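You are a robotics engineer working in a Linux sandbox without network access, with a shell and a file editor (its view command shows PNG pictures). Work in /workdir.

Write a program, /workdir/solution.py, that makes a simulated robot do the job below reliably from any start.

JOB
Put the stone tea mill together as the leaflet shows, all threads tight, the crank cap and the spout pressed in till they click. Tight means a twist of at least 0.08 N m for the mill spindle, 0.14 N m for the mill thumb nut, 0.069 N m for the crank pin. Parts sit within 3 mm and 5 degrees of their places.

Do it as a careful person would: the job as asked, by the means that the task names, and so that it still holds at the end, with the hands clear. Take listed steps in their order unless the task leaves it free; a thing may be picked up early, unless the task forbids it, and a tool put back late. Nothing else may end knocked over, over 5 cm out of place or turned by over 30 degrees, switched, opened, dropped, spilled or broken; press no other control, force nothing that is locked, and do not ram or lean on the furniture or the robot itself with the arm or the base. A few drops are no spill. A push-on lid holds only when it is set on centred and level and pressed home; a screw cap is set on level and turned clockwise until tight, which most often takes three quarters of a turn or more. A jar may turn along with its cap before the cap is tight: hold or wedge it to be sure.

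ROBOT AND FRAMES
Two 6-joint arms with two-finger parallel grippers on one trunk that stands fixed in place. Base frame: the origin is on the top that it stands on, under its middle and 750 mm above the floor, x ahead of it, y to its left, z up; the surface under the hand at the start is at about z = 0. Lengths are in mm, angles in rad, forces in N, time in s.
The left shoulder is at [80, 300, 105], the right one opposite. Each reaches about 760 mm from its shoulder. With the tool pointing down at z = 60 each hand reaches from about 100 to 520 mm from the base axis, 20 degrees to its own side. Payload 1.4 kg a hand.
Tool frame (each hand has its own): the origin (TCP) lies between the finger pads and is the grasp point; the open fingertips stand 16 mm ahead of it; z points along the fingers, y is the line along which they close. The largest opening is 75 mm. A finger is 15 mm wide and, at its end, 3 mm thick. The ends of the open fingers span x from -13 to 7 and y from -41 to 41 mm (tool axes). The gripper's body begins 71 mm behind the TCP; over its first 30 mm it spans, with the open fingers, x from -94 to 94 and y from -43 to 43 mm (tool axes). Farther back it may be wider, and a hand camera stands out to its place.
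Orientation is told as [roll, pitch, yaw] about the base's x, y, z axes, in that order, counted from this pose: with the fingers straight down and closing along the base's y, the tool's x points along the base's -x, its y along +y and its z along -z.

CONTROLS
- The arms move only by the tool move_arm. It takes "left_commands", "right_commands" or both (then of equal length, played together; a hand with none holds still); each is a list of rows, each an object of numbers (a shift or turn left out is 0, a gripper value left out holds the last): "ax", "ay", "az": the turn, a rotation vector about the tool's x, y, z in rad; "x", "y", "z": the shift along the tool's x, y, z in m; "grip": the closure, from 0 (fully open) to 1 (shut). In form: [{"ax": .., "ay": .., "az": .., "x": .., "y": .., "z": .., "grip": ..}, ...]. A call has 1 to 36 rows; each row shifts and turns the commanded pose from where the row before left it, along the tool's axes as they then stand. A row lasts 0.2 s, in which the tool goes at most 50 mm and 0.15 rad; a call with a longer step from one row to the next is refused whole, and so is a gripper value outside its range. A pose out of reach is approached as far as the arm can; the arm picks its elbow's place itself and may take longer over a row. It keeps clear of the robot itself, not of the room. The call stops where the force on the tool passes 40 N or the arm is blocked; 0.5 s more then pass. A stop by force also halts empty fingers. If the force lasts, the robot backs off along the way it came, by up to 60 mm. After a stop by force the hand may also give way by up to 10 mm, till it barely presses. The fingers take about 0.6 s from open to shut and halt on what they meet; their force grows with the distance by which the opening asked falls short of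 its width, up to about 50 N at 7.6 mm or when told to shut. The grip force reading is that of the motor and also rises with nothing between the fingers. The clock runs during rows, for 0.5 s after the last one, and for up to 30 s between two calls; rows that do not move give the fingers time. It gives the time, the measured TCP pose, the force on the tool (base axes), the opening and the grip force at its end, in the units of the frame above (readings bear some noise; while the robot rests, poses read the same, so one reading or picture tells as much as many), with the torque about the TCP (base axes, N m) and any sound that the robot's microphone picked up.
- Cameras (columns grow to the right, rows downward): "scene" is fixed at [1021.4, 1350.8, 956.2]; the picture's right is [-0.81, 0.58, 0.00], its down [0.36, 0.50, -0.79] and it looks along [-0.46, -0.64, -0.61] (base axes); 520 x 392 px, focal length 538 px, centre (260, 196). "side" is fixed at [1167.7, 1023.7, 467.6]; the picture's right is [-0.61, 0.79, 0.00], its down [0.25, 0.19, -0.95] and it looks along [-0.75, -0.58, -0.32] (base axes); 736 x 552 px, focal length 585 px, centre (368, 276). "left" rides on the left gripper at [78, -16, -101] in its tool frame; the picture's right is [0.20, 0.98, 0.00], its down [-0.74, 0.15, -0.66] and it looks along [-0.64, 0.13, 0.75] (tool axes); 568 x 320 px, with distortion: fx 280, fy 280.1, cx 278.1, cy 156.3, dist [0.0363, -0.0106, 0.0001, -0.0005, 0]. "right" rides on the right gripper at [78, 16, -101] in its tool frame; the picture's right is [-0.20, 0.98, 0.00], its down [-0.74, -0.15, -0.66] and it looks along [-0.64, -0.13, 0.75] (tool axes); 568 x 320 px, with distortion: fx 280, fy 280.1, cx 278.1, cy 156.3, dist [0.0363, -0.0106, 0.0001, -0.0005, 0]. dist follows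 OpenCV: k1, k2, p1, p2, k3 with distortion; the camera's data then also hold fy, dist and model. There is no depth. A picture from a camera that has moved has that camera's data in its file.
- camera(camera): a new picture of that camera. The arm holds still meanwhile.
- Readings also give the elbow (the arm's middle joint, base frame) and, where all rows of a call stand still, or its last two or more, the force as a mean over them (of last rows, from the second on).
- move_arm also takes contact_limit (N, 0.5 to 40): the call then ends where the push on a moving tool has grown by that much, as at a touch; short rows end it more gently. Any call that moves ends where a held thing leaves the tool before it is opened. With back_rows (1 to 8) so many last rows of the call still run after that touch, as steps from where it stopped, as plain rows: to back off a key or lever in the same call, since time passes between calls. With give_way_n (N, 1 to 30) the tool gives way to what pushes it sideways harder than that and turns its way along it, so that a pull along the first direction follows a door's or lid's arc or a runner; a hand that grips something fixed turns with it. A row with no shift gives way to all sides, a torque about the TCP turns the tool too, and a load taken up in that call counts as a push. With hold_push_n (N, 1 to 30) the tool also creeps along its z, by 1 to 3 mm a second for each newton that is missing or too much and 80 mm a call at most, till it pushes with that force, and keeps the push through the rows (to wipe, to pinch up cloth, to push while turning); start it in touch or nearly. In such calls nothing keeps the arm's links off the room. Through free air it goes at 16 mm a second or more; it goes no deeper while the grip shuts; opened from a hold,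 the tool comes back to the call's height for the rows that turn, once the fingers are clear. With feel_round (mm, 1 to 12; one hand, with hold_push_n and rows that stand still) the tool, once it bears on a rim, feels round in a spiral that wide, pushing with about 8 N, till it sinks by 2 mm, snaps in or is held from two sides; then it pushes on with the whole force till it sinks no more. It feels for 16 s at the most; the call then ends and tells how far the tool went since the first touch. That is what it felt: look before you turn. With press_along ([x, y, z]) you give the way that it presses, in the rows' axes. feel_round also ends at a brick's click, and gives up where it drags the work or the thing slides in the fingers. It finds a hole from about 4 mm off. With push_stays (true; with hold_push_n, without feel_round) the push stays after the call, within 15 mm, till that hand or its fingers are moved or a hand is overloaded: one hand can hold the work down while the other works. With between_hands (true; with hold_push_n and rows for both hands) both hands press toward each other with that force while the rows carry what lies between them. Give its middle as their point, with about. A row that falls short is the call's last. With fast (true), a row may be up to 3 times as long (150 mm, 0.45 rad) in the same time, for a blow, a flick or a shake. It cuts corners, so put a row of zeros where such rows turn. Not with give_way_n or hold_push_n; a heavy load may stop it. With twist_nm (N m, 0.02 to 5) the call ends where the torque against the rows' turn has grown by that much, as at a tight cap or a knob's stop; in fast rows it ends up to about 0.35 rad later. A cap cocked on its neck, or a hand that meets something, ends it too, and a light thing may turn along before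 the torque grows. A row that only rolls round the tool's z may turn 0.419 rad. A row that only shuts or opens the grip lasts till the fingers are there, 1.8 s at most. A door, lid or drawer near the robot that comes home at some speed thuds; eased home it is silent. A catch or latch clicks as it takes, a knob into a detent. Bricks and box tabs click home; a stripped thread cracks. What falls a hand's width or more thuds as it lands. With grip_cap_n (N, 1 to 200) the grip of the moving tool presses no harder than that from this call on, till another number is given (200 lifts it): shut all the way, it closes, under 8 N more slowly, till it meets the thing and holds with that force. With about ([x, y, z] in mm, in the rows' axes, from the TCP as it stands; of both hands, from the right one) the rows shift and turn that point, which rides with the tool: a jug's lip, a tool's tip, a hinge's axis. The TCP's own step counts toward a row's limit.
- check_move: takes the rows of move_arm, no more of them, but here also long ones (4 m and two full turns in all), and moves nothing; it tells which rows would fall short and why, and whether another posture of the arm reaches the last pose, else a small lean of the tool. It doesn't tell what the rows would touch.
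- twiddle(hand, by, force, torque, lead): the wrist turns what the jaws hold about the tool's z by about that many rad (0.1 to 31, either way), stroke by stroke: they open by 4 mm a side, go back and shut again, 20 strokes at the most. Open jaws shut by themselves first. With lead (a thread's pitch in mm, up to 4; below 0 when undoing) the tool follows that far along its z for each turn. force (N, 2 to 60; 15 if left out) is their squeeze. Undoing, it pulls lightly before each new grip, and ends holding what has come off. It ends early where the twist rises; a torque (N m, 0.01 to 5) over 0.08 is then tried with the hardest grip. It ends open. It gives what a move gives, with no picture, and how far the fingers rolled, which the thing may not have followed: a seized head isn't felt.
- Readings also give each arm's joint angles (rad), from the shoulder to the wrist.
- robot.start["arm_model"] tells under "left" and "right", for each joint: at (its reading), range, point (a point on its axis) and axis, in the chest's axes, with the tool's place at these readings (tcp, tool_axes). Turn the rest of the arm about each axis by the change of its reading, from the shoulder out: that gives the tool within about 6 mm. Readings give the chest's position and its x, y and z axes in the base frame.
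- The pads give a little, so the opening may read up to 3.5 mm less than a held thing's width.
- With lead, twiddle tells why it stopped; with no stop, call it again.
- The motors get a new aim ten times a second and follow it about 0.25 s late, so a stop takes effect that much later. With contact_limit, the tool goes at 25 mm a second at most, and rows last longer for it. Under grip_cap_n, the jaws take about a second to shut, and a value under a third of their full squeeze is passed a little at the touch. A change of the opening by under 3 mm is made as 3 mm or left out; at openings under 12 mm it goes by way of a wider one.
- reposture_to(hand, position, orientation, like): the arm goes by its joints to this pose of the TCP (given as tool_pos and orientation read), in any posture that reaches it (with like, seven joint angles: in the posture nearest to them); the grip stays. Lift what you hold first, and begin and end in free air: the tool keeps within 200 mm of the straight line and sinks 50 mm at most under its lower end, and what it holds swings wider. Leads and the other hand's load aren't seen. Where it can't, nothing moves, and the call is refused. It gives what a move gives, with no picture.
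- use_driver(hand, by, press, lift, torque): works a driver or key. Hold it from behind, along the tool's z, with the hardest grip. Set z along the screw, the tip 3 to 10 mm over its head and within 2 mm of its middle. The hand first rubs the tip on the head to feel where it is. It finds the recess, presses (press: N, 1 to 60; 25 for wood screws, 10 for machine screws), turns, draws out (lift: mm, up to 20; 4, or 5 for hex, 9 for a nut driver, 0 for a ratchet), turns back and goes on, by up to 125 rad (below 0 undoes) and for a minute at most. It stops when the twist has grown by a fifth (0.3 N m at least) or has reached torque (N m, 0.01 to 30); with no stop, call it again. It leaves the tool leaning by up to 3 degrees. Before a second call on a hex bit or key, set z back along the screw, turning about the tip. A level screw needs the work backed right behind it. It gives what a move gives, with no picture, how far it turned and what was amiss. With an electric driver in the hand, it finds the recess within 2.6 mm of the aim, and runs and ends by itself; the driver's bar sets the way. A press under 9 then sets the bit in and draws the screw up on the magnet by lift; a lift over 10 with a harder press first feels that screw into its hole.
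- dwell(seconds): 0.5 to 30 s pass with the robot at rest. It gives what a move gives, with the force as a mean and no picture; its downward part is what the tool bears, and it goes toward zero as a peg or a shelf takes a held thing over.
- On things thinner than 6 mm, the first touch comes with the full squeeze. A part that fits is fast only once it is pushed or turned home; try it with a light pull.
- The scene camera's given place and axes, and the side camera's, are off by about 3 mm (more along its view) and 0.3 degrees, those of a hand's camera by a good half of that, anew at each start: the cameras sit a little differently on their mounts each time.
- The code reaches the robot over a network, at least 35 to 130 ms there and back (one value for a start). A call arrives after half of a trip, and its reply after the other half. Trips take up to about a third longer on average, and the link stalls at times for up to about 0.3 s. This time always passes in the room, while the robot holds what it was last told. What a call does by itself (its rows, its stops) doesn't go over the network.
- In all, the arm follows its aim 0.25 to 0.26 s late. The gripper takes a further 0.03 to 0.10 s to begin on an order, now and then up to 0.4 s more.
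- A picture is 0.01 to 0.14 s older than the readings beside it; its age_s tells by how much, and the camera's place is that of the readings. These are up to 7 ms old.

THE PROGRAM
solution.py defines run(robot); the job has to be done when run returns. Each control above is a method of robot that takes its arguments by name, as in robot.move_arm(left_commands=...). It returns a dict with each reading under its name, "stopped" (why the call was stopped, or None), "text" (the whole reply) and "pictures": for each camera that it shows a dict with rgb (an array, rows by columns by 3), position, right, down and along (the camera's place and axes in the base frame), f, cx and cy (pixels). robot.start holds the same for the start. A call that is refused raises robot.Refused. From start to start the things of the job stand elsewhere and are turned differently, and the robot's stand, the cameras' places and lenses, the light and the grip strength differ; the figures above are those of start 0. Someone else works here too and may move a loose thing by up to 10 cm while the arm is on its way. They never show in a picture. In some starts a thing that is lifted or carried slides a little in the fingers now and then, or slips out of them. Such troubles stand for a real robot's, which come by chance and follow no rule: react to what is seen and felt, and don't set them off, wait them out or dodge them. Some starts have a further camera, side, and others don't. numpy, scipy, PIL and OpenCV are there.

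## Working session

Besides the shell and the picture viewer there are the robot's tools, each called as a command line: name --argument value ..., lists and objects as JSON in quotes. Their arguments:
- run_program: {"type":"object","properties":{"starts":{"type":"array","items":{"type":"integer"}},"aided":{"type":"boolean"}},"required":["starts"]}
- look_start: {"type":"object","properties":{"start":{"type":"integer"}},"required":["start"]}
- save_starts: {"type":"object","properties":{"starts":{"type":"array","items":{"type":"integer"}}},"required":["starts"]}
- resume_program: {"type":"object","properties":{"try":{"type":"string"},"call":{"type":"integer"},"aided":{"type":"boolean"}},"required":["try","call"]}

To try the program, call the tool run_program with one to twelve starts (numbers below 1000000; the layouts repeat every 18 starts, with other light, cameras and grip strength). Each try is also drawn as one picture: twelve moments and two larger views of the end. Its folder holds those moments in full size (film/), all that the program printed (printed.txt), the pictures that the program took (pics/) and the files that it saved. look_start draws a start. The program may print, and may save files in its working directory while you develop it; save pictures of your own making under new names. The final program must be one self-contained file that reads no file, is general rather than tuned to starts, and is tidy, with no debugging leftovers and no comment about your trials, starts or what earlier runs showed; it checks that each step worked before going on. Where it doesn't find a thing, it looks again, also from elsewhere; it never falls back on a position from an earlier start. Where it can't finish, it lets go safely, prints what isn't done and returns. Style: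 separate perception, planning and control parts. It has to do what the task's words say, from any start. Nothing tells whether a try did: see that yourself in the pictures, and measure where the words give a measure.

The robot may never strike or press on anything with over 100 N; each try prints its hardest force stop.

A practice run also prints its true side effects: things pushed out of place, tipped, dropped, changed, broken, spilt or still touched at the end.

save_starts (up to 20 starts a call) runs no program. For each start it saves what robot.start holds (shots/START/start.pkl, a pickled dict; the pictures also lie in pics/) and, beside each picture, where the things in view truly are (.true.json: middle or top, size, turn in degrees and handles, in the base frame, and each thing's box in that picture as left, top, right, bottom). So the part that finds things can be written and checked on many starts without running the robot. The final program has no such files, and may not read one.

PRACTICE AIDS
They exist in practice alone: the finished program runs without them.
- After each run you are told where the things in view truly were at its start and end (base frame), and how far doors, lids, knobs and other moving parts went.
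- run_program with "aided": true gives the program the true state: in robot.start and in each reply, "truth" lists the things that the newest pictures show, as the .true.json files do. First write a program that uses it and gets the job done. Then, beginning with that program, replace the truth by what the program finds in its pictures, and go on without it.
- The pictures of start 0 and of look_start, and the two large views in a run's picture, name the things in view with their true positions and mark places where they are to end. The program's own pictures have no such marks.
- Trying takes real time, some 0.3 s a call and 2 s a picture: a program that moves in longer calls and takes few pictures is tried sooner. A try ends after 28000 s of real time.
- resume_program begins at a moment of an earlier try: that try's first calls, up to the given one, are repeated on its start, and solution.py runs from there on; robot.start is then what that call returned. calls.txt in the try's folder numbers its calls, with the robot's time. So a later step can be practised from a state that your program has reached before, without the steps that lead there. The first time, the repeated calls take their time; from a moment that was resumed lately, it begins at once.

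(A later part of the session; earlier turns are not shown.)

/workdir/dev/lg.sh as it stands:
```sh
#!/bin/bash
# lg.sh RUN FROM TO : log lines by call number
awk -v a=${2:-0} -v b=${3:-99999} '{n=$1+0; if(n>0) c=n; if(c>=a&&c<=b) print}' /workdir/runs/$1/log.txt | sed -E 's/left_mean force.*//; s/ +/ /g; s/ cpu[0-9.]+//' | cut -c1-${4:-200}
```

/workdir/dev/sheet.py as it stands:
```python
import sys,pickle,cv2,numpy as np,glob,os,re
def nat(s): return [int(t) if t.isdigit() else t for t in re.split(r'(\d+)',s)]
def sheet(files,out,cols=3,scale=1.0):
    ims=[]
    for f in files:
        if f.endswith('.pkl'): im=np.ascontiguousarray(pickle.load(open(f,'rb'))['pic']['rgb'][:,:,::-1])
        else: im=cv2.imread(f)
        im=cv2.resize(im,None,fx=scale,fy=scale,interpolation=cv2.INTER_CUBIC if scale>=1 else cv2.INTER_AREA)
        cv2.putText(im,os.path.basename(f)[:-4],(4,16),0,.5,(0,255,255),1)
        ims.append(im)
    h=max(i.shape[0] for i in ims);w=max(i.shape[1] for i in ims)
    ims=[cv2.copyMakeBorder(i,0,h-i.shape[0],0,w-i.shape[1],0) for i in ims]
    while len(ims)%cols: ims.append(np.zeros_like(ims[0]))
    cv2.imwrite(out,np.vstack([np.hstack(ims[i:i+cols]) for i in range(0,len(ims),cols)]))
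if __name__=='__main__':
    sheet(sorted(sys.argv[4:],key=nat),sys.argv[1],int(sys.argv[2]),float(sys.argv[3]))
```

```bash
cd /workdir; dev/lg.sh 012_start0 165 325 190 | cut -c1-190
```

```text
 165 263.1 l align.open n1 p(281,464,151) lag(5.2,0.7,3.9) F(0,1,3) Tz0.03 g66.7/0 
 166 266.1 l align n12 p(276,456,150) lag(0.9,-1.7,4.3) F(-1,-2,1) Tz-0.02 g66.7/0 
 167 267.1 l let_go.open n1 p(276,456,150) lag(1.3,-1.7,4.3) F(0,0,3) Tz-0.08 g56.7/0 
 168 268.4 l let_go.go n4 p(269,452,195) lag(1.0,-0.5,-0.2) F(-0,-0,-2) Tz0.00 g56.7/0 
 169 look align.look cam(0.8,0.1,-0.3) base=0.85 spindle=0.88 stone=0.82 hopper=0.93 lid=0.74 spout=0.90
DONE runner stone call 169 t 268 in mill (-0.2,-0.3,100.3) tilt 0.1 yaw 0 misfit (0.5,0.5,0.0) | truth ([283.0, 438.0, 123.0], 0, 103.0)
SAVED s2 call 169 t 268.4
===== 3 mill thumb nut
 171 272.3 l reach_for.travel n13 p(380,265,94) lag(5.3,2.0,2.4) F(2,0,1) Tz0.08 g50.0/0 
 172 look reach_for.look cam(-0.1,0.6,0.4) board=1.00 nut=0.74 pin=0.76 grip=0.70 cap=0.87 bowl=0.88 sieve=1.00 spout=0.41
 173 274.0 l reach_for.go n3 p(393,260,53) lag(5.0,2.5,3.5) F(0,-0,2) Tz0.02 g50.0/0 
 174 look reach_for.look cam(-0.2,0.3,0.1) board=1.00 nut=0.85 pin=0.75 grip=0.76 cap=0.78 bowl=0.81 sieve=1.00 spout=0.48
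 175 275.3 l reach_for.go n2 p(402,258,34) lag(4.6,2.6,3.6) F(-0,-0,1) Tz-0.02 g50.0/0 
 176 276.1 l reach_for.go n1 p(405,256,29) lag(5.1,1.8,3.6) F(0,0,-0) Tz-0.02 g50.0/0 
 177 278.6 l pick.close n1 p(406,256,28) lag(5.9,1.4,2.6) F(-1,0,1) Tz0.00 g24.8/30 
 178 280.2 l pick n5 p(403,256,37) lag(2.9,2.2,-4.3) F(0,-0,-2) Tz0.01 g24.8/30 
 179 281.1 l pick.go n2 p(407,255,58) lag(3.9,2.1,-3.7) F(-0,0,-1) Tz-0.02 g24.8/30 
 180 look look.choose cam(0.0,0.1,-0.0) nut=0.61
 180 look look.choose cam(0.0,0.0,0.0) nut=0.47
 180 look look.choose cam(0.0,0.1,0.0) nut=0.51 nut(-1.9,-0.3,0.2)
 180 look look.choose cam(0.0,0.0,0.0) nut=0.42
 180 look look.choose cam(0.0,0.0,0.0) nut=0.46
 180 look look.choose cam(0.0,0.0,0.0) nut=0.30
 180 look look.choose cam(0.0,0.0,0.0) nut=0.26
 180 look pick.look cam(-0.1,-0.1,-0.2) board=0.98 pin=0.72 grip=0.62 cap=0.79 bowl=0.81 sieve=1.00 spout=0.62
 182 286.7 l set_on.travel n18 p(276,458,196) lag(0.2,-0.5,-0.2) F(0,-1,-1) Tz0.07 g24.8/30 rel(-0.6,-0.2,32.0)(0.6,-0.4) 
 183 look look.choose cam(0.0,0.0,0.0) nut=0.54
 183 look look.choose cam(0.0,0.0,0.0) nut=0.33
 183 look look.choose cam(0.0,0.0,0.0) nut=0.39
 183 look look.choose cam(0.0,0.0,0.0) nut=0.39
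 183 look look.choose cam(0.0,0.0,0.0) nut=0.19
 183 look look.choose cam(0.0,0.0,0.0) nut=0.29
 183 look look.choose cam(0.0,0.0,0.0) nut=0.33
 183 look set_on.look cam(0.4,-0.5,-0.0) base=0.98 spindle=0.75 stone=0.74 lid=0.82 spout=0.77
 184 288.7 l line_up.go n1 p(276,458,184) lag(0.7,-1.4,0.3) F(2,1,-0) Tz0.02 g24.8/30 rel(-0.8,-0.4,19.8)(0.2,-0.1) 
 185 look look.choose cam(0.0,0.0,-0.0) nut=0.62
 185 look look.choose cam(0.0,-0.0,-0.0) nut=0.57
 185 look look.choose cam(0.0,0.0,-0.0) nut=0.61
 185 look look.choose cam(0.0,-0.0,-0.0) nut=0.50
 185 look look.choose cam(0.0,0.0,0.0) nut=0.15
 185 look look.choose cam(0.0,0.0,0.0) nut=0.33
 185 look look.choose cam(0.0,0.0,0.0) nut=0.30
 185 look set_on.look cam(-0.1,-0.2,0.0) base=0.93 spindle=0.86 stone=0.70 lid=0.84 spout=0.77
 186 290.4 l line_up.go n1 p(275,458,180) lag(1.2,-1.6,-0.5) F(2,0,1) Tz-0.01 g24.8/30 rel(-0.3,-0.6,15.5)(-0.3,0.1) 
 187 291.8 l set_on.slide n4 p(275,458,173) lag(0.5,-1.4,1.6) F(1,-0,2) Tz0.02 g24.8/30 rel(-0.1,0.1,8.4)(-0.3,0.1) 
 188 292.5 l set_on.slide n1 p(275,458,173) lag(0.7,-1.7,5.7) F(1,0,5) Tz-0.01 g24.8/30 rel(-0.3,-0.2,8.2)(-0.6,0.5) 
 189 293.9 l let_go.open n1 p(275,458,173) lag(0.5,-2.0,5.8) F(0,-0,1) Tz-0.02 g40.0/0 
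 190 295.3 l let_go.go n4 p(259,450,210) lag(3.1,-0.0,-2.7) F(0,-0,-2) Tz0.01 g40.0/0 
 191 look look cam(0.2,0.1,-0.1) base=0.93 stone=0.72 nut=0.72 lid=0.78 spout=0.80
 193 298.2 l reach_for.travel n7 p(272,455,201) lag(1.3,-0.6,-0.7) F(-2,-0,-2) Tz-0.06 g44.0/0 
 194 look reach_for.look cam(-0.4,0.3,0.0) base=0.89 stone=0.71 nut=0.65 lid=0.74 spout=0.79
 195 299.5 l reach_for.go n1 p(273,455,201) lag(2.2,-0.9,2.5) F(-1,-0,0) Tz0.00 g44.0/0 
 196 look reach_for.look cam(-0.1,0.1,0.0) base=0.89 stone=0.77 nut=0.69 lid=0.74 spout=0.91
 197 300.9 l reach_for.go n2 p(274,458,176) lag(1.4,0.1,0.4) F(0,0,1) Tz0.00 g44.0/0 
 198 301.7 l reach_for.go n1 p(276,459,171) lag(1.4,0.4,-0.8) F(1,0,1) Tz-0.02 g44.0/0 
 199 303.5 l screw.close n1 p(276,458,171) lag(1.3,0.1,-0.7) F(-0,0,1) Tz-0.03 g25.1/30 
 200 307.3 l screw n10 p(276,461,171) lag(0.2,-0.6,-1.9) F(-1,-2,-1) Tz0.06 g25.1/30 
 201 look screw.look cam(-0.1,0.2,-0.1) base=0.88 board=1.00 stone=0.56 nut=0.76 pin=0.81 cap=0.81 bowl=0.79 sieve=0.78
 202 309.1 l screw.open n1 p(277,462,173) lag(1.4,-0.2,-0.3) F(0,1,0) Tz0.01 g44.3/0 
 203 311.9 l screw n11 p(283,456,173) lag(3.5,-0.7,0.3) F(1,-0,0) Tz-0.02 g44.3/0 
 204 312.6 l settle.slide n1 p(279,457,173) lag(3.7,-0.8,0.2) F(0,1,0) Tz0.01 g44.3/0 
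 205 314.5 l screw.close n1 p(279,457,173) lag(3.1,-0.7,0.1) F(-0,1,0) Tz-0.02 g25.1/30 
 206 319.5 l screw n18 p(275,461,173) lag(-0.0,-0.5,0.3) F(-2,-1,-1) Tz0.03 g25.1/30 
 207 320.5 l screw.open n1 p(276,461,173) lag(0.3,-0.4,0.3) F(-1,0,-0) Tz0.00 g44.3/0 
 208 323.0 l screw n10 p(282,456,172) lag(3.3,-0.2,0.3) F(-0,1,0) Tz-0.05 g44.3/0 
 209 323.8 l settle.slide n1 p(281,457,172) lag(4.7,0.1,0.2) F(1,0,1) Tz-0.03 g44.3/0 
 210 325.2 l screw.close n1 p(279,457,172) lag(2.8,-0.1,-0.2) F(1,0,-0) Tz0.00 g25.1/33 
 211 330.2 l screw n18 p(275,462,171) lag(-0.4,0.4,-1.0) F(-2,-3,-1) Tz0.06 g25.1/34 
 212 331.1 l screw.open n1 p(276,462,172) lag(0.4,0.3,-0.5) F(0,-0,-0) Tz0.02 g44.0/0 
 213 333.7 l screw n10 p(282,456,173) lag(3.4,-0.6,0.8) F(0,-0,-1) Tz-0.04 g44.0/0 
 214 334.5 l settle.slide n1 p(280,457,173) lag(4.2,-0.3,0.7) F(2,1,0) Tz0.04 g44.0/0 
 215 336.0 l screw.close n1 p(279,457,173) lag(2.9,-0.3,0.3) F(0,1,1) Tz-0.01 g25.1/34 
 216 341.0 l screw n18 p(275,461,172) lag(-0.1,-0.4,0.5) F(-1,-1,0) Tz0.05 g25.1/34 
 217 342.0 l screw.open n1 p(276,461,172) lag(0.8,-0.5,0.5) F(-0,-0,-0) Tz0.02 g44.0/0 
 218 344.6 l screw n10 p(282,456,171) lag(2.7,-0.3,0.3) F(1,0,-0) Tz-0.02 g44.0/0 
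 219 345.4 l settle.slide n1 p(280,458,172) lag(3.4,0.6,0.9) F(1,0,-0) Tz0.02 g44.0/0 
 220 346.7 l screw.close n1 p(279,457,172) lag(2.1,0.1,0.8) F(0,-0,0) Tz0.02 g25.1/34 
 221 351.7 l screw n18 p(275,462,171) lag(-0.2,0.0,0.3) F(-2,-2,-1) Tz0.05 g25.1/34 
 222 look screw.look cam(-0.4,-0.2,0.0) base=0.87 board=1.00 stone=0.56 nut=0.64 pin=0.81 cap=0.77 bowl=0.82 sieve=0.80
 223 353.4 l screw.open n1 p(276,462,171) lag(0.8,-0.1,0.4) F(-0,-0,-1) Tz0.03 g44.3/0 
 224 356.0 l screw n10 p(282,456,172) lag(2.5,-0.3,1.1) F(0,1,-0) Tz-0.02 g44.3/0 
 225 356.8 l settle.slide n1 p(281,457,172) lag(3.9,0.3,1.5) F(2,1,1) Tz0.04 g44.3/0 
 226 358.7 l screw.close n1 p(279,457,172) lag(2.0,0.3,1.3) F(1,-0,-0) Tz-0.01 g25.1/30 
 227 363.8 l screw n18 p(276,461,171) lag(0.3,-0.5,1.5) F(-3,-1,-0) Tz0.06 g25.1/30 
 228 364.8 l screw.open n1 p(276,462,171) lag(0.5,0.3,1.6) F(-0,0,-0) Tz0.01 g44.0/0 
 229 367.6 l screw n11 p(283,457,170) lag(3.4,0.1,1.1) F(0,-0,0) Tz-0.05 g44.0/0 
 230 368.4 l settle.slide n1 p(281,458,170) lag(5.4,1.4,1.1) F(1,-0,0) Tz0.00 g44.0/0 
 231 370.2 l screw.close n1 p(279,457,170) lag(2.8,0.4,1.5) F(-1,0,0) Tz0.06 g25.1/30 
 232 375.2 l screw n18 p(275,461,170) lag(-0.0,-0.2,0.6) F(-1,-2,1) Tz0.03 g25.1/30 
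 233 376.2 l screw.open n1 p(276,462,170) lag(0.5,0.1,1.1) F(-0,-1,-1) Tz0.02 g44.0/0 
 234 378.8 l screw n10 p(282,457,171) lag(2.6,0.2,2.3) F(-2,-1,-2) Tz-0.05 g44.0/0 
 235 379.6 l settle.slide n1 p(280,458,171) lag(3.6,1.4,2.4) F(2,1,1) Tz0.00 g44.0/0 
 236 381.4 l screw.close n1 p(278,458,171) lag(1.7,1.3,2.3) F(1,-1,1) Tz0.00 g25.1/30 
 237 385.6 l screw n18 p(276,461,171) lag(0.3,-0.9,2.9) F(-0,-1,2) Tz0.08 g25.1/31 
 238 386.6 l screw.open n1 p(276,461,171) lag(0.2,-0.6,2.9) F(-1,1,-0) Tz0.01 g44.3/0 
 239 389.3 l screw n10 p(282,458,169) lag(3.2,1.4,2.1) F(-2,-2,-1) Tz-0.06 g44.3/0 
 240 390.1 l settle.slide n1 p(280,457,170) lag(4.2,2.0,3.0) F(1,1,-0) Tz-0.01 g44.3/0 
 241 391.9 l screw.close n1 p(279,456,169) lag(2.8,1.1,2.6) F(-1,0,1) Tz-0.01 g25.4/30 
 242 396.5 l screw n18 p(275,462,169) lag(-0.8,0.6,1.9) F(-3,-2,-0) Tz0.07 g25.4/30 
 243 look screw.look cam(-0.3,-0.5,0.3) base=0.85 board=1.00 stone=0.60 nut=0.81 pin=0.74 cap=0.68 bowl=0.82 sieve=0.80
 244 398.2 l screw.open n1 p(275,462,169) lag(-0.6,0.3,2.0) F(-0,-0,-1) Tz0.06 g44.3/0 
 245 400.8 l screw n10 p(283,457,169) lag(4.4,0.8,1.7) F(-2,-1,-2) Tz-0.03 g44.3/0 
 246 401.6 l settle.slide n1 p(279,457,169) lag(4.7,1.3,1.7) F(1,0,1) Tz-0.02 g44.3/0 
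 247 403.0 l screw.close n1 p(278,457,169) lag(3.4,1.7,1.7) F(1,-1,-0) Tz0.00 g25.1/33 
 248 407.2 l screw n18 p(276,461,168) lag(0.2,-0.1,1.2) F(-1,-2,-1) Tz0.05 g25.1/33 
 249 408.1 l screw.open n1 p(276,462,168) lag(0.4,0.2,1.2) F(-0,-0,-1) Tz0.01 g44.0/0 
 250 410.7 l screw n10 p(283,458,170) lag(3.5,1.2,2.3) F(-1,-1,0) Tz-0.05 g44.0/0 
 251 411.5 l settle.slide n1 p(280,458,170) lag(4.8,2.4,2.4) F(-0,1,1) Tz0.00 g44.0/0 
 252 413.4 l screw.close n1 p(279,457,169) lag(3.1,1.8,2.0) F(1,1,0) Tz0.00 g25.1/30 
 253 418.0 l screw n18 p(275,462,169) lag(-0.1,-0.1,2.3) F(0,-2,2) Tz0.08 g25.1/29 
 254 418.9 l screw.open n1 p(276,462,169) lag(0.2,0.0,2.3) F(-0,0,-1) Tz0.01 g44.0/0 
 255 421.5 l screw n10 p(282,457,169) lag(3.2,0.5,3.0) F(-2,-1,-3) Tz-0.02 g44.0/0 
 256 422.3 l settle.slide n1 p(282,457,169) lag(6.0,1.3,3.0) F(2,2,0) Tz0.04 g44.0/0 
 257 423.9 l screw.close n1 p(279,457,169) lag(2.8,0.7,2.6) F(0,0,0) Tz-0.03 g25.1/33 
 258 428.6 l screw n18 p(275,462,168) lag(-0.3,0.3,2.6) F(1,-0,1) Tz0.06 g25.1/33 
 259 429.5 l screw.open n1 p(276,462,168) lag(0.9,0.5,2.4) F(-1,-0,-0) Tz0.05 g44.3/0 
 260 432.2 l screw n10 p(284,458,169) lag(4.5,1.0,3.2) F(-2,-1,-2) Tz-0.05 g44.3/0 
 261 433.0 l settle.slide n1 p(280,458,169) lag(5.6,2.4,3.3) F(2,0,1) Tz0.00 g44.3/0 
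 262 434.9 l screw.close n1 p(279,457,169) lag(4.0,1.5,3.7) F(0,0,-0) Tz0.02 g25.1/30 
 263 439.5 l screw n18 p(275,462,169) lag(-0.4,0.3,4.7) F(-1,-1,-0) Tz0.04 g25.1/30 
 264 look screw.look cam(-0.2,-0.1,0.2) base=0.86 board=1.00 stone=0.60 nut=0.62 pin=0.77 cap=0.68 bowl=0.76 sieve=0.80 spout=1.00
 265 441.3 l screw.open n1 p(276,464,169) lag(1.0,1.9,4.4) F(0,-0,-0) Tz0.02 g44.3/0 
 266 443.9 l screw n10 p(282,458,166) lag(3.2,2.0,3.4) F(0,1,-0) Tz0.00 g44.3/0 
 267 444.7 l settle.slide n1 p(280,457,166) lag(4.9,2.7,3.2) F(1,0,0) Tz0.00 g44.3/0 
 268 446.6 l screw.close n1 p(278,457,166) lag(2.8,2.5,3.0) F(1,-0,-0) Tz-0.02 g25.1/30 
 269 451.6 l screw n18 p(275,462,166) lag(-0.5,0.8,1.4) F(0,-1,1) Tz0.05 g25.1/30 
 270 452.5 l screw.open n1 p(275,463,166) lag(0.2,1.4,2.0) F(-0,-0,-0) Tz0.02 g44.0/0 
 271 455.3 l screw n11 p(282,458,169) lag(3.3,1.4,4.0) F(-0,0,0) Tz-0.02 g44.0/0 
 272 456.1 l settle.slide n1 p(280,457,167) lag(4.4,2.3,4.2) F(1,-0,1) Tz0.04 g44.0/0 
 273 458.2 l screw.close n1 p(279,457,167) lag(3.1,2.1,4.0) F(-0,-0,-0) Tz0.02 g25.1/30 
 274 462.8 l screw n18 p(275,462,166) lag(0.2,0.0,3.3) F(1,-1,1) Tz0.05 g25.4/31 
 275 463.8 l screw.open n1 p(276,463,166) lag(0.7,1.1,3.0) F(1,0,-0) Tz0.03 g44.3/0 
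 276 466.5 l screw n11 p(282,458,168) lag(3.6,1.6,3.9) F(-0,-1,-2) Tz-0.04 g44.3/0 
 277 467.3 l settle.slide n1 p(281,458,168) lag(6.3,3.2,4.4) F(-0,0,-1) Tz0.00 g44.3/0 
 278 468.7 l screw.close n1 p(278,458,167) lag(3.1,3.0,3.8) F(1,-0,0) Tz-0.03 g25.1/34 
 279 473.3 l screw n18 p(276,462,167) lag(0.7,0.1,4.2) F(-1,-2,-0) Tz0.04 g25.1/33 
 280 474.3 l screw.open n1 p(276,462,167) lag(0.8,0.3,4.2) F(-0,-0,-1) Tz0.04 g44.0/0 
 281 476.9 l screw n10 p(282,458,167) lag(3.2,1.9,4.7) F(-1,-1,0) Tz-0.02 g44.0/0 
 282 477.6 l settle.slide n1 p(281,458,167) lag(5.6,3.4,4.5) F(0,1,1) Tz-0.04 g44.0/0 
 283 479.2 l screw.close n1 p(278,457,167) lag(2.8,2.7,4.5) F(1,-1,1) Tz0.01 g24.8/33 
 284 484.2 l screw n18 p(275,462,166) lag(0.2,0.1,3.9) F(-0,-2,0) Tz0.03 g24.8/34 
 285 look screw.look cam(-0.2,-0.0,-0.0) base=0.86 board=1.00 stone=0.56 nut=0.86 pin=0.80 cap=0.61 bowl=0.79 sieve=0.77 spout=1.00
 286 485.9 l screw.open n1 p(277,463,166) lag(1.4,1.5,4.1) F(-1,-1,1) Tz0.06 g44.0/0 
 287 488.5 l screw n10 p(282,460,166) lag(2.8,3.3,4.9) F(-1,-2,-2) Tz-0.05 g44.0/0 
 288 489.3 l settle.slide n1 p(281,458,166) lag(4.4,5.1,4.8) F(1,-1,-1) Tz0.01 g44.0/0 
 289 491.2 l screw.close n1 p(279,457,166) lag(3.0,3.8,4.9) F(1,2,0) Tz-0.04 g25.1/30 
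 290 493.0 l screw n18 p(277,458,166) lag(0.2,-5.1,4.9) F(0,-0,1) Tz-0.15 g25.1/30 stopped in row 5 (left hand): the torque grew by the amount asked; the commanded pose is now the measured o
 291 look screw.look cam(-0.0,-0.7,-0.3) base=0.98 stone=0.81 nut=0.82 hopper=0.95
 292 494.4 l screw.open n1 p(278,457,166) lag(0.2,-0.1,0.0) F(0,-0,-0) Tz-0.02 g44.0/0 
 293 495.7 l screw n3 p(281,457,165) lag(2.2,0.2,-0.2) F(-2,0,-1) Tz-0.02 g44.0/0 
 294 496.5 l settle.slide n1 p(279,457,166) lag(2.7,0.7,0.3) F(2,2,1) Tz0.03 g44.0/0 
 295 498.6 l screw.close n1 p(279,457,166) lag(2.2,0.3,-0.0) F(1,0,0) Tz0.01 g25.1/30 
 296 500.2 l screw n5 p(278,457,166) lag(0.8,0.5,0.2) F(2,0,0) Tz0.31 g25.4/31 
 297 look screw.look cam(0.2,0.3,-0.0) base=0.99 stone=0.74 nut=0.78 hopper=0.94
 298 501.5 l screw.open n1 p(277,457,166) lag(0.3,0.1,0.0) F(1,1,1) Tz0.02 g44.0/0 
 299 502.7 l screw n3 p(280,455,166) lag(0.9,-1.3,-0.2) F(-1,0,-1) Tz-0.05 g44.0/0 
 300 504.6 l screw.close n1 p(279,456,166) lag(-0.1,-0.3,0.1) F(0,-2,-1) Tz-0.01 g25.4/30 
 301 506.1 l screw n5 p(278,458,166) lag(0.8,1.1,0.3) F(1,-0,-1) Tz0.29 g25.1/30 
 302 look screw.look cam(-0.0,0.3,-0.1) base=0.96 stone=0.75 nut=0.69 hopper=0.95
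 303 507.5 l let_go.open n1 p(277,458,166) lag(-0.5,1.2,0.2) F(0,-1,-0) Tz0.02 g40.2/0 
 304 508.5 l let_go.go n2 p(276,452,195) lag(0.1,0.8,-0.4) F(-2,-1,-2) Tz-0.01 g40.2/0 
DONE mill thumb nut call 304 t 508 in mill (-0.0,-0.3,146.8) tilt 0.8 yaw 45 misfit (0.6,1.2,0.7) | truth ([277.0, 460.0, 156.0], 0, 134.0)
SAVED s3 call 304 t 508.5
===== 4 crank pin
 306 512.8 l reach_for.travel n17 p(311,262,119) lag(2.4,1.0,0.6) F(-0,1,0) Tz0.02 g36.2/0 
 307 look reach_for.look cam(-0.2,0.6,0.0) base=0.65 board=1.00 pin=0.85 grip=0.93 cap=0.93 bowl=0.91 sieve=0.92 spout=0.54
 308 514.6 l reach_for.go n3 p(327,257,80) lag(2.1,1.7,2.3) F(0,0,2) Tz0.02 g36.2/0 
 309 look reach_for.look cam(0.1,0.2,0.1) base=1.00 board=1.00 pin=0.89 grip=0.87 cap=0.93 bowl=0.83 sieve=0.90 spout=0.67
 310 516.1 l reach_for.go n2 p(337,255,61) lag(3.8,1.9,3.1) F(-0,0,0) Tz0.00 g36.2/0 
 311 516.9 l reach_for.go n1 p(337,254,55) lag(3.7,1.5,3.2) F(-1,0,0) Tz-0.02 g36.2/0 
 312 517.9 l pick.close n1 p(337,254,54) lag(3.7,1.7,2.3) F(1,1,0) Tz0.01 g11.1/50 
 313 519.4 l pick n5 p(335,254,62) lag(1.6,2.0,-4.9) F(-0,-0,-1) Tz-0.01 g11.1/50 
 314 520.4 l pick.go n2 p(336,254,84) lag(0.7,2.4,-4.2) F(0,0,-2) Tz-0.01 g11.1/50 
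 315 look look.choose cam(0.0,0.0,0.0) pin=0.95
 315 look pick.look cam(-0.1,-0.0,0.0) base=1.00 board=1.00 grip=0.90 cap=0.88 bowl=0.70 sieve=0.89 spout=0.57 board(-1.7,-0.4,0.0)
 317 524.8 l set_on.travel n16 p(274,378,198) lag(0.4,0.2,-0.2) F(1,0,1) Tz-0.01 g11.1/50 rel(0.2,-0.1,29.8)(-0.0,-0.6) 
 318 look look.choose cam(-0.0,-0.0,-0.0) pin=0.91
 318 look set_on.look cam(0.0,-0.1,0.0) base=0.84 board=1.00 stone=0.57 nut=0.88 cap=0.85 bowl=0.78 spout=0.70
 319 526.2 l line_up.go n1 p(274,378,185) lag(1.1,0.2,-0.7) F(0,0,0) Tz0.01 g11.1/50 rel(0.1,-0.7,16.8)(0.1,-0.3) 
 320 look look.choose cam(-0.0,-0.0,-0.0) pin=0.91
 320 look set_on.look cam(0.2,-0.1,-0.2) base=0.85 board=1.00 stone=0.59 nut=0.88 grip=0.93 cap=0.88 bowl=0.84 spout=0.67
 321 527.6 l line_up.go n1 p(274,378,181) lag(0.7,0.3,-0.8) F(1,-0,0) Tz0.00 g11.1/50 rel(-0.1,-0.1,13.5)(0.2,0.1) 
 322 529.0 l set_on.slide n4 p(272,378,171) lag(-0.6,0.3,-2.2) F(2,0,1) Tz0.02 g11.1/50 rel(-0.1,1.1,2.8)(0.2,0.4) 
 323 530.0 l let_go.open n1 p(273,378,171) lag(-0.3,0.4,-1.8) F(1,0,0) Tz0.01 g25.9/0 
 324 531.3 l let_go.go n4 p(254,374,215) lag(1.9,1.2,-2.7) F(0,-0,-2) Tz-0.01 g25.9/0 
 325 look look cam(0.0,0.1,-0.0) base=0.83 board=1.00 stone=0.65 nut=0.89 pin=0.18 cap=0.39 bowl=0.80 spout=0.65
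 325 look look cam(0.0,0.0,0.0) pin=0.27
TROUBLE crank pin the crank pin isn't where it was call 325
SAVED trouble call 325 t 531.3
```

View /workdir/runs/012_start0/film.png

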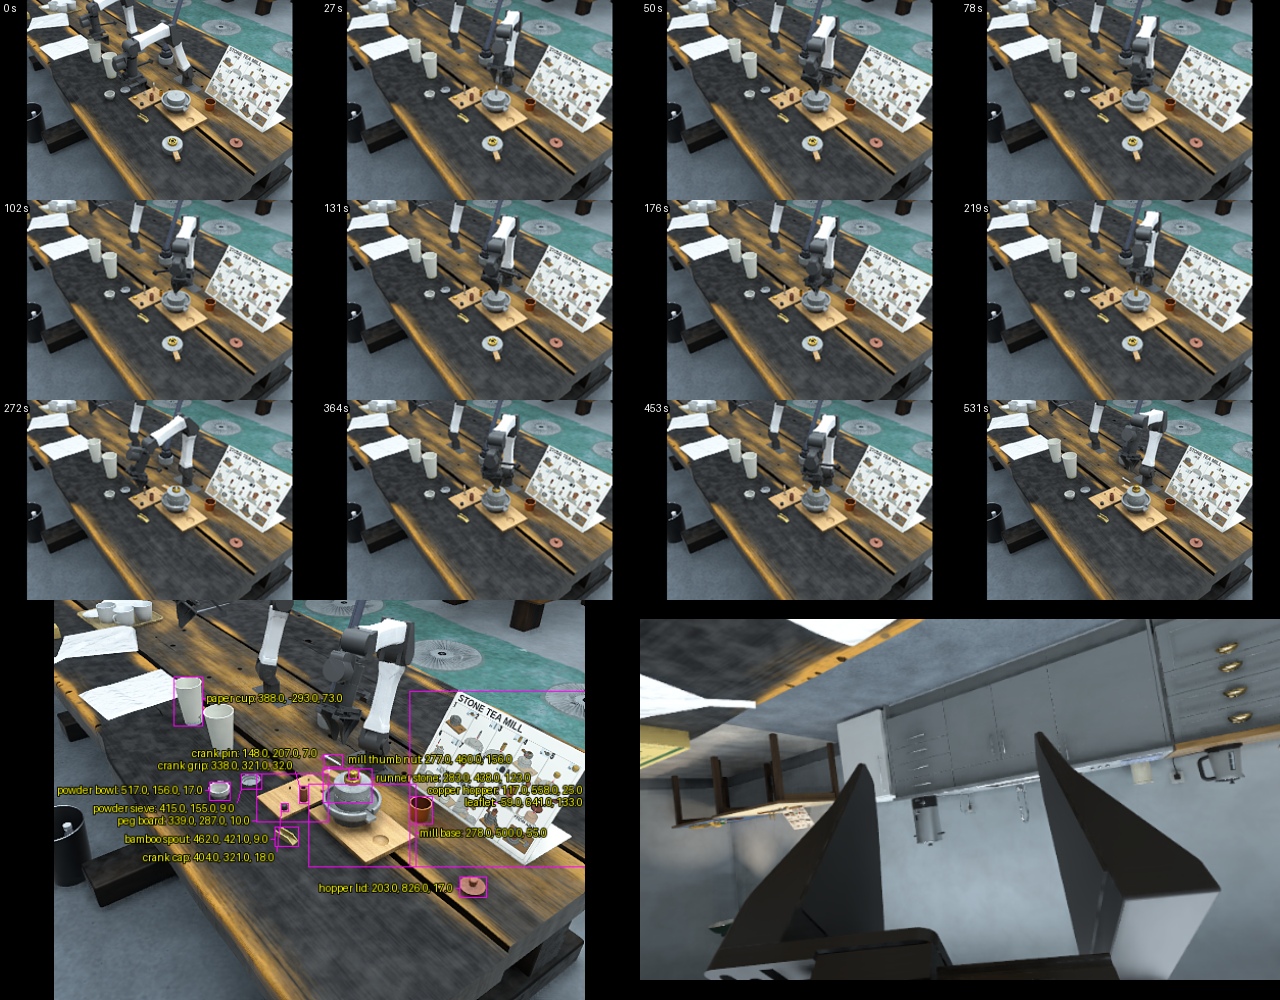

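```bash
cd /workdir; python3 dev/sheet.py tmp/a.png 2 0.6 runs/012_start0/v/0169.jpg runs/012_start0/v/0191.jpg runs/012_start0/v/0302.jpg runs/012_start0/v/0320.jpg runs/012_start0/v/0183.jpg runs/012_start0/v/0185.jpg; dev/lg.sh 012_start12 150 205 170 | grep -v look.choose; dev/lg.sh 012_start12 195 205 170 | grep  look.choose | tail -14
```

```text
 150 253.8 r line_up.go n1 p(312,-158,217) lag(-8.9,-7.2,-14.7) F(2,-0,-4) Tz-0.01 g43.8/57 rel(-0.1,0.1,66.8)(-0.1,0.0) 
 151 254.9 r line_up.go n2 p(311,-158,196) lag(-9.5,-7.0,-15.2) F(2,0,-4) Tz0.04 g43.8/58 rel(-0.1,-0.7,45.6)(-0.1,0.1) 
 152 look set_on.look cam(0.3,-0.4,0.1) base=0.96 board=1.00 pin=0.71 bowl=0.88 sieve=0.71
 153 257.6 r line_up.go n1 p(312,-158,193) lag(-9.3,-6.9,-14.8) F(1,0,-5) Tz-0.04 g43.8/57 rel(0.0,0.1,43.1)(-0.2,0.3) 
 154 259.1 r set_on.slide n4 p(311,-158,183) lag(-9.6,-7.3,-15.4) F(1,-0,-6) Tz-0.01 g43.8/57 rel(0.4,-0.2,32.4)(-0.1,0.2) 
 155 260.9 r set_on.slide n6 p(311,-158,150) lag(-9.3,-6.5,-13.5) F(1,0,-4) Tz0.05 g43.8/57 rel(-0.3,0.5,-0.0)(0.2,-0.5) 
 156 262.1 r let_go n3 p(312,-159,149) lag(0.8,-0.8,0.8) F(2,1,2) Tz-0.03 g43.8/57 
 157 263.1 r let_go.open n1 p(311,-158,150) lag(0.5,-0.3,0.7) F(1,-0,-0) Tz-0.02 g56.7/0 
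 158 264.6 r let_go.go n4 p(295,-173,192) lag(-0.3,-0.2,-2.6) F(-0,0,-2) Tz-0.01 g56.7/0 
 159 look look cam(0.0,0.5,0.1) base=1.00 board=1.00 spindle=0.66 stone=0.81 pin=0.73 grip=0.92 bowl=0.77 sieve=0.70
 161 268.2 r reach_for.travel n8 p(303,-162,198) lag(-1.0,-1.4,-0.5) F(-0,-1,-0) Tz0.06 g66.5/0 
 162 look reach_for.look cam(0.1,-0.1,0.0) base=0.99 board=1.00 spindle=0.70 stone=0.87 hopper=0.89 sieve=0.88
 163 269.9 r reach_for.go n2 p(308,-158,178) lag(-0.6,-1.2,2.5) F(1,0,1) Tz0.05 g66.5/0 
 164 look reach_for.look cam(-0.2,-0.1,0.1) base=0.98 board=1.00 spindle=0.75 stone=0.82 hopper=0.87 sieve=1.00
 165 271.5 r reach_for.go n2 p(310,-156,156) lag(-0.5,-0.7,2.7) F(0,-0,0) Tz-0.01 g66.5/0 
 166 272.4 r reach_for.go n1 p(311,-156,150) lag(-0.5,-0.8,3.2) F(1,0,3) Tz-0.04 g66.5/0 
 167 273.2 r align n1 p(311,-156,150) lag(-0.5,-0.8,3.2) F(-0,0,3) Tz0.00 g66.5/0 
 168 275.2 r align.close n1 p(311,-156,150) lag(-0.5,-0.6,3.2) F(-0,-0,2) Tz0.02 g43.0/22 
 169 277.1 r align n6 p(314,-158,150) lag(0.6,0.2,3.4) F(-2,1,2) Tz-0.11 g43.0/25 
 170 278.1 r align.open n1 p(315,-158,150) lag(2.0,-0.0,3.7) F(-0,1,1) Tz-0.03 g67.2/0 
 171 280.1 r align n6 p(308,-157,150) lag(-3.1,-0.9,4.0) F(1,0,4) Tz0.10 g66.8/0 
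 172 281.1 r let_go.open n1 p(309,-157,150) lag(-2.0,-0.9,3.8) F(0,0,4) Tz0.00 g57.0/1 
 173 282.6 r let_go.go n4 p(302,-161,196) lag(-1.7,-0.5,0.3) F(-3,-2,-1) Tz0.02 g56.7/0 
 174 look align.look cam(-0.3,0.3,-0.1) base=0.95 board=1.00 spindle=0.69 stone=0.67 hopper=0.94 sieve=0.89
DONE runner stone call 174 t 283 in mill (0.3,0.3,100.4) tilt 0.1 yaw 1 misfit (0.4,0.6,0.1) | truth ([318.0, -133.0, 123.0], 0, -98.0)
SAVED s2 call 174 t 282.6
===== 3 mill thumb nut
 176 286.6 r reach_for.travel n13 p(165,16,96) lag(0.1,-2.6,3.5) F(0,-0,1) Tz-0.07 g50.0/0 
 177 look reach_for.look cam(0.6,-0.4,0.6) board=1.00 nut=0.82 pin=0.90 grip=0.83 bowl=0.62 sieve=0.81
 178 288.4 r reach_for.go n3 p(167,37,50) lag(-1.2,-2.2,1.8) F(0,-1,0) Tz0.03 g50.0/0 
 179 look reach_for.look cam(0.3,-0.3,0.3) board=1.00 nut=0.73 pin=0.86 grip=0.80 cap=0.74 bowl=0.45
 180 289.7 r reach_for.go n1 p(168,42,32) lag(-2.5,-4.5,0.0) F(1,-2,-0) Tz0.00 g50.0/0 
 181 290.6 r reach_for.go n1 p(170,48,30) lag(-2.1,-3.3,1.2) F(0,0,1) Tz0.05 g50.0/0 
 182 291.4 r settle.slide n1 p(170,48,29) lag(-1.4,-1.9,0.2) F(1,3,1) Tz0.01 g50.0/0 
 183 292.2 r settle.slide n1 p(170,47,28) lag(-1.2,-1.6,-0.5) F(1,2,1) Tz-0.01 g50.0/0 
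 184 294.0 r pick.close n1 p(170,47,28) lag(-1.1,-1.7,-0.6) F(0,1,0) Tz0.02 g24.8/33 
 185 295.7 r pick n5 p(168,43,39) lag(-2.9,-5.7,-5.5) F(0,-1,-2) Tz0.01 g24.8/33 
 186 296.5 r pick.go n1 p(171,48,59) lag(-2.1,-4.6,-4.9) F(0,2,-1) Tz-0.05 g24.8/33 
 187 look pick.look cam(0.1,0.0,-0.1) board=1.00 pin=0.72 grip=0.77 bowl=0.60 sieve=0.61
 189 301.9 r set_on.travel n18 p(310,-156,195) lag(-2.2,-0.5,-0.9) F(3,1,1) Tz0.01 g24.8/33 rel(0.1,-2.8,31.1)(-0.4,0.8) 
 190 look set_on.look cam(-0.2,-0.0,0.1) base=0.96 board=1.00 spindle=0.74 stone=0.62 hopper=1.00 sieve=0.75
 191 304.2 r line_up.go n1 p(313,-156,183) lag(-2.1,-0.7,-0.6) F(2,1,2) Tz0.00 g24.8/33 rel(-0.1,0.0,19.7)(-0.0,-0.1) 
 192 look set_on.look cam(-0.0,0.1,0.0) base=0.96 board=1.00 spindle=0.70 stone=0.63 hopper=1.00 sieve=0.87
 193 306.4 r line_up.go n1 p(314,-155,179) lag(-2.1,-0.7,-0.8) F(1,1,1) Tz-0.01 g24.8/34 rel(-0.1,0.2,16.3)(0.1,0.1) 
 194 307.8 r set_on.slide n4 p(314,-155,177) lag(-2.0,-0.8,7.5) F(-0,-0,5) Tz0.02 g24.8/34 rel(-0.0,0.5,14.6)(0.6,-1.0) 
 195 308.7 r line_up.go n1 p(314,-155,177) lag(-1.7,-0.6,2.8) F(-1,-0,1) Tz0.02 g24.8/34 rel(-0.2,0.4,14.6)(0.2,-0.4) 
 196 309.6 r settle.slide n1 p(314,-156,177) lag(-1.6,-1.0,-1.6) F(-1,-0,-2) Tz0.00 g24.8/33 rel(0.6,-0.1,14.8)(-0.2,0.5) 
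 197 310.4 r settle.slide n1 p(314,-156,182) lag(-1.9,-1.5,-1.9) F(-1,0,-2) Tz-0.01 g24.8/33 rel(0.4,-0.4,19.1)(-0.3,0.7) 
 198 look set_on.look cam(-0.1,0.0,0.1) base=0.95 board=1.00 spindle=0.60 stone=0.61 hopper=1.00 sieve=0.85
 199 312.8 r line_up.go n1 p(315,-155,179) lag(-1.6,-1.4,-0.9) F(-1,0,-2) Tz-0.04 g24.8/33 rel(-0.1,0.1,17.2)(-0.1,0.2) 
 200 314.2 r set_on.slide n4 p(315,-155,177) lag(-1.5,-0.9,7.6) F(-1,0,7) Tz0.05 g24.8/34 rel(-0.6,0.5,14.8)(0.4,-0.9) 
 201 320.0 r set_on n26 p(315,-154,177) lag(-1.6,-0.4,7.8) F(-1,-1,2) Tz0.01 g24.8/33 rel(-1.2,0.5,15.0)(0.8,-1.0) 
 202 320.9 r line_up.go n1 p(315,-154,177) lag(-1.0,0.7,3.8) F(-2,-0,-1) Tz-0.01 g24.8/33 rel(-1.0,0.5,15.2)(0.1,0.3) 
 203 321.7 r settle.slide n1 p(314,-156,177) lag(-1.7,0.4,-0.5) F(-2,-0,-0) Tz0.03 g24.8/33 rel(0.4,-0.8,14.9)(-0.4,1.0) 
 204 322.5 r settle.slide n1 p(314,-156,180) lag(-2.1,-0.1,-2.1) F(1,-1,-2) Tz0.04 g24.8/33 rel(0.5,-0.5,17.7)(-0.6,1.3) 
TROUBLE mill thumb nut the mill thumb nut isn't in the fingers as it was call 205
SAVED trouble call 205 t 322.5
 198 look look.choose cam(-0.0,-0.0,-0.0) nut=0.53
 198 look look.choose cam(0.0,0.0,0.0) nut=0.49
 198 look look.choose cam(0.0,0.0,0.0) nut=0.32
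 198 look look.choose cam(0.0,0.0,0.0) nut=0.35
 198 look look.choose cam(0.0,0.0,0.0) nut=0.30
 198 look look.choose cam(0.0,0.0,0.0) nut=0.28
 198 look look.choose cam(0.0,0.0,0.0) nut=0.28
 205 look look.choose cam(0.0,0.0,0.0) nut=0.39
 205 look look.choose cam(0.0,0.0,0.0) nut=0.28
 205 look look.choose cam(0.0,0.0,0.0) nut=0.40
 205 look look.choose cam(0.0,0.0,0.0) nut=0.35
 205 look look.choose cam(0.0,0.0,0.0) nut=0.26
 205 look look.choose cam(0.0,0.0,0.0) nut=0.12
 205 look look.choose cam(0.0,0.0,0.0) nut=0.26
```

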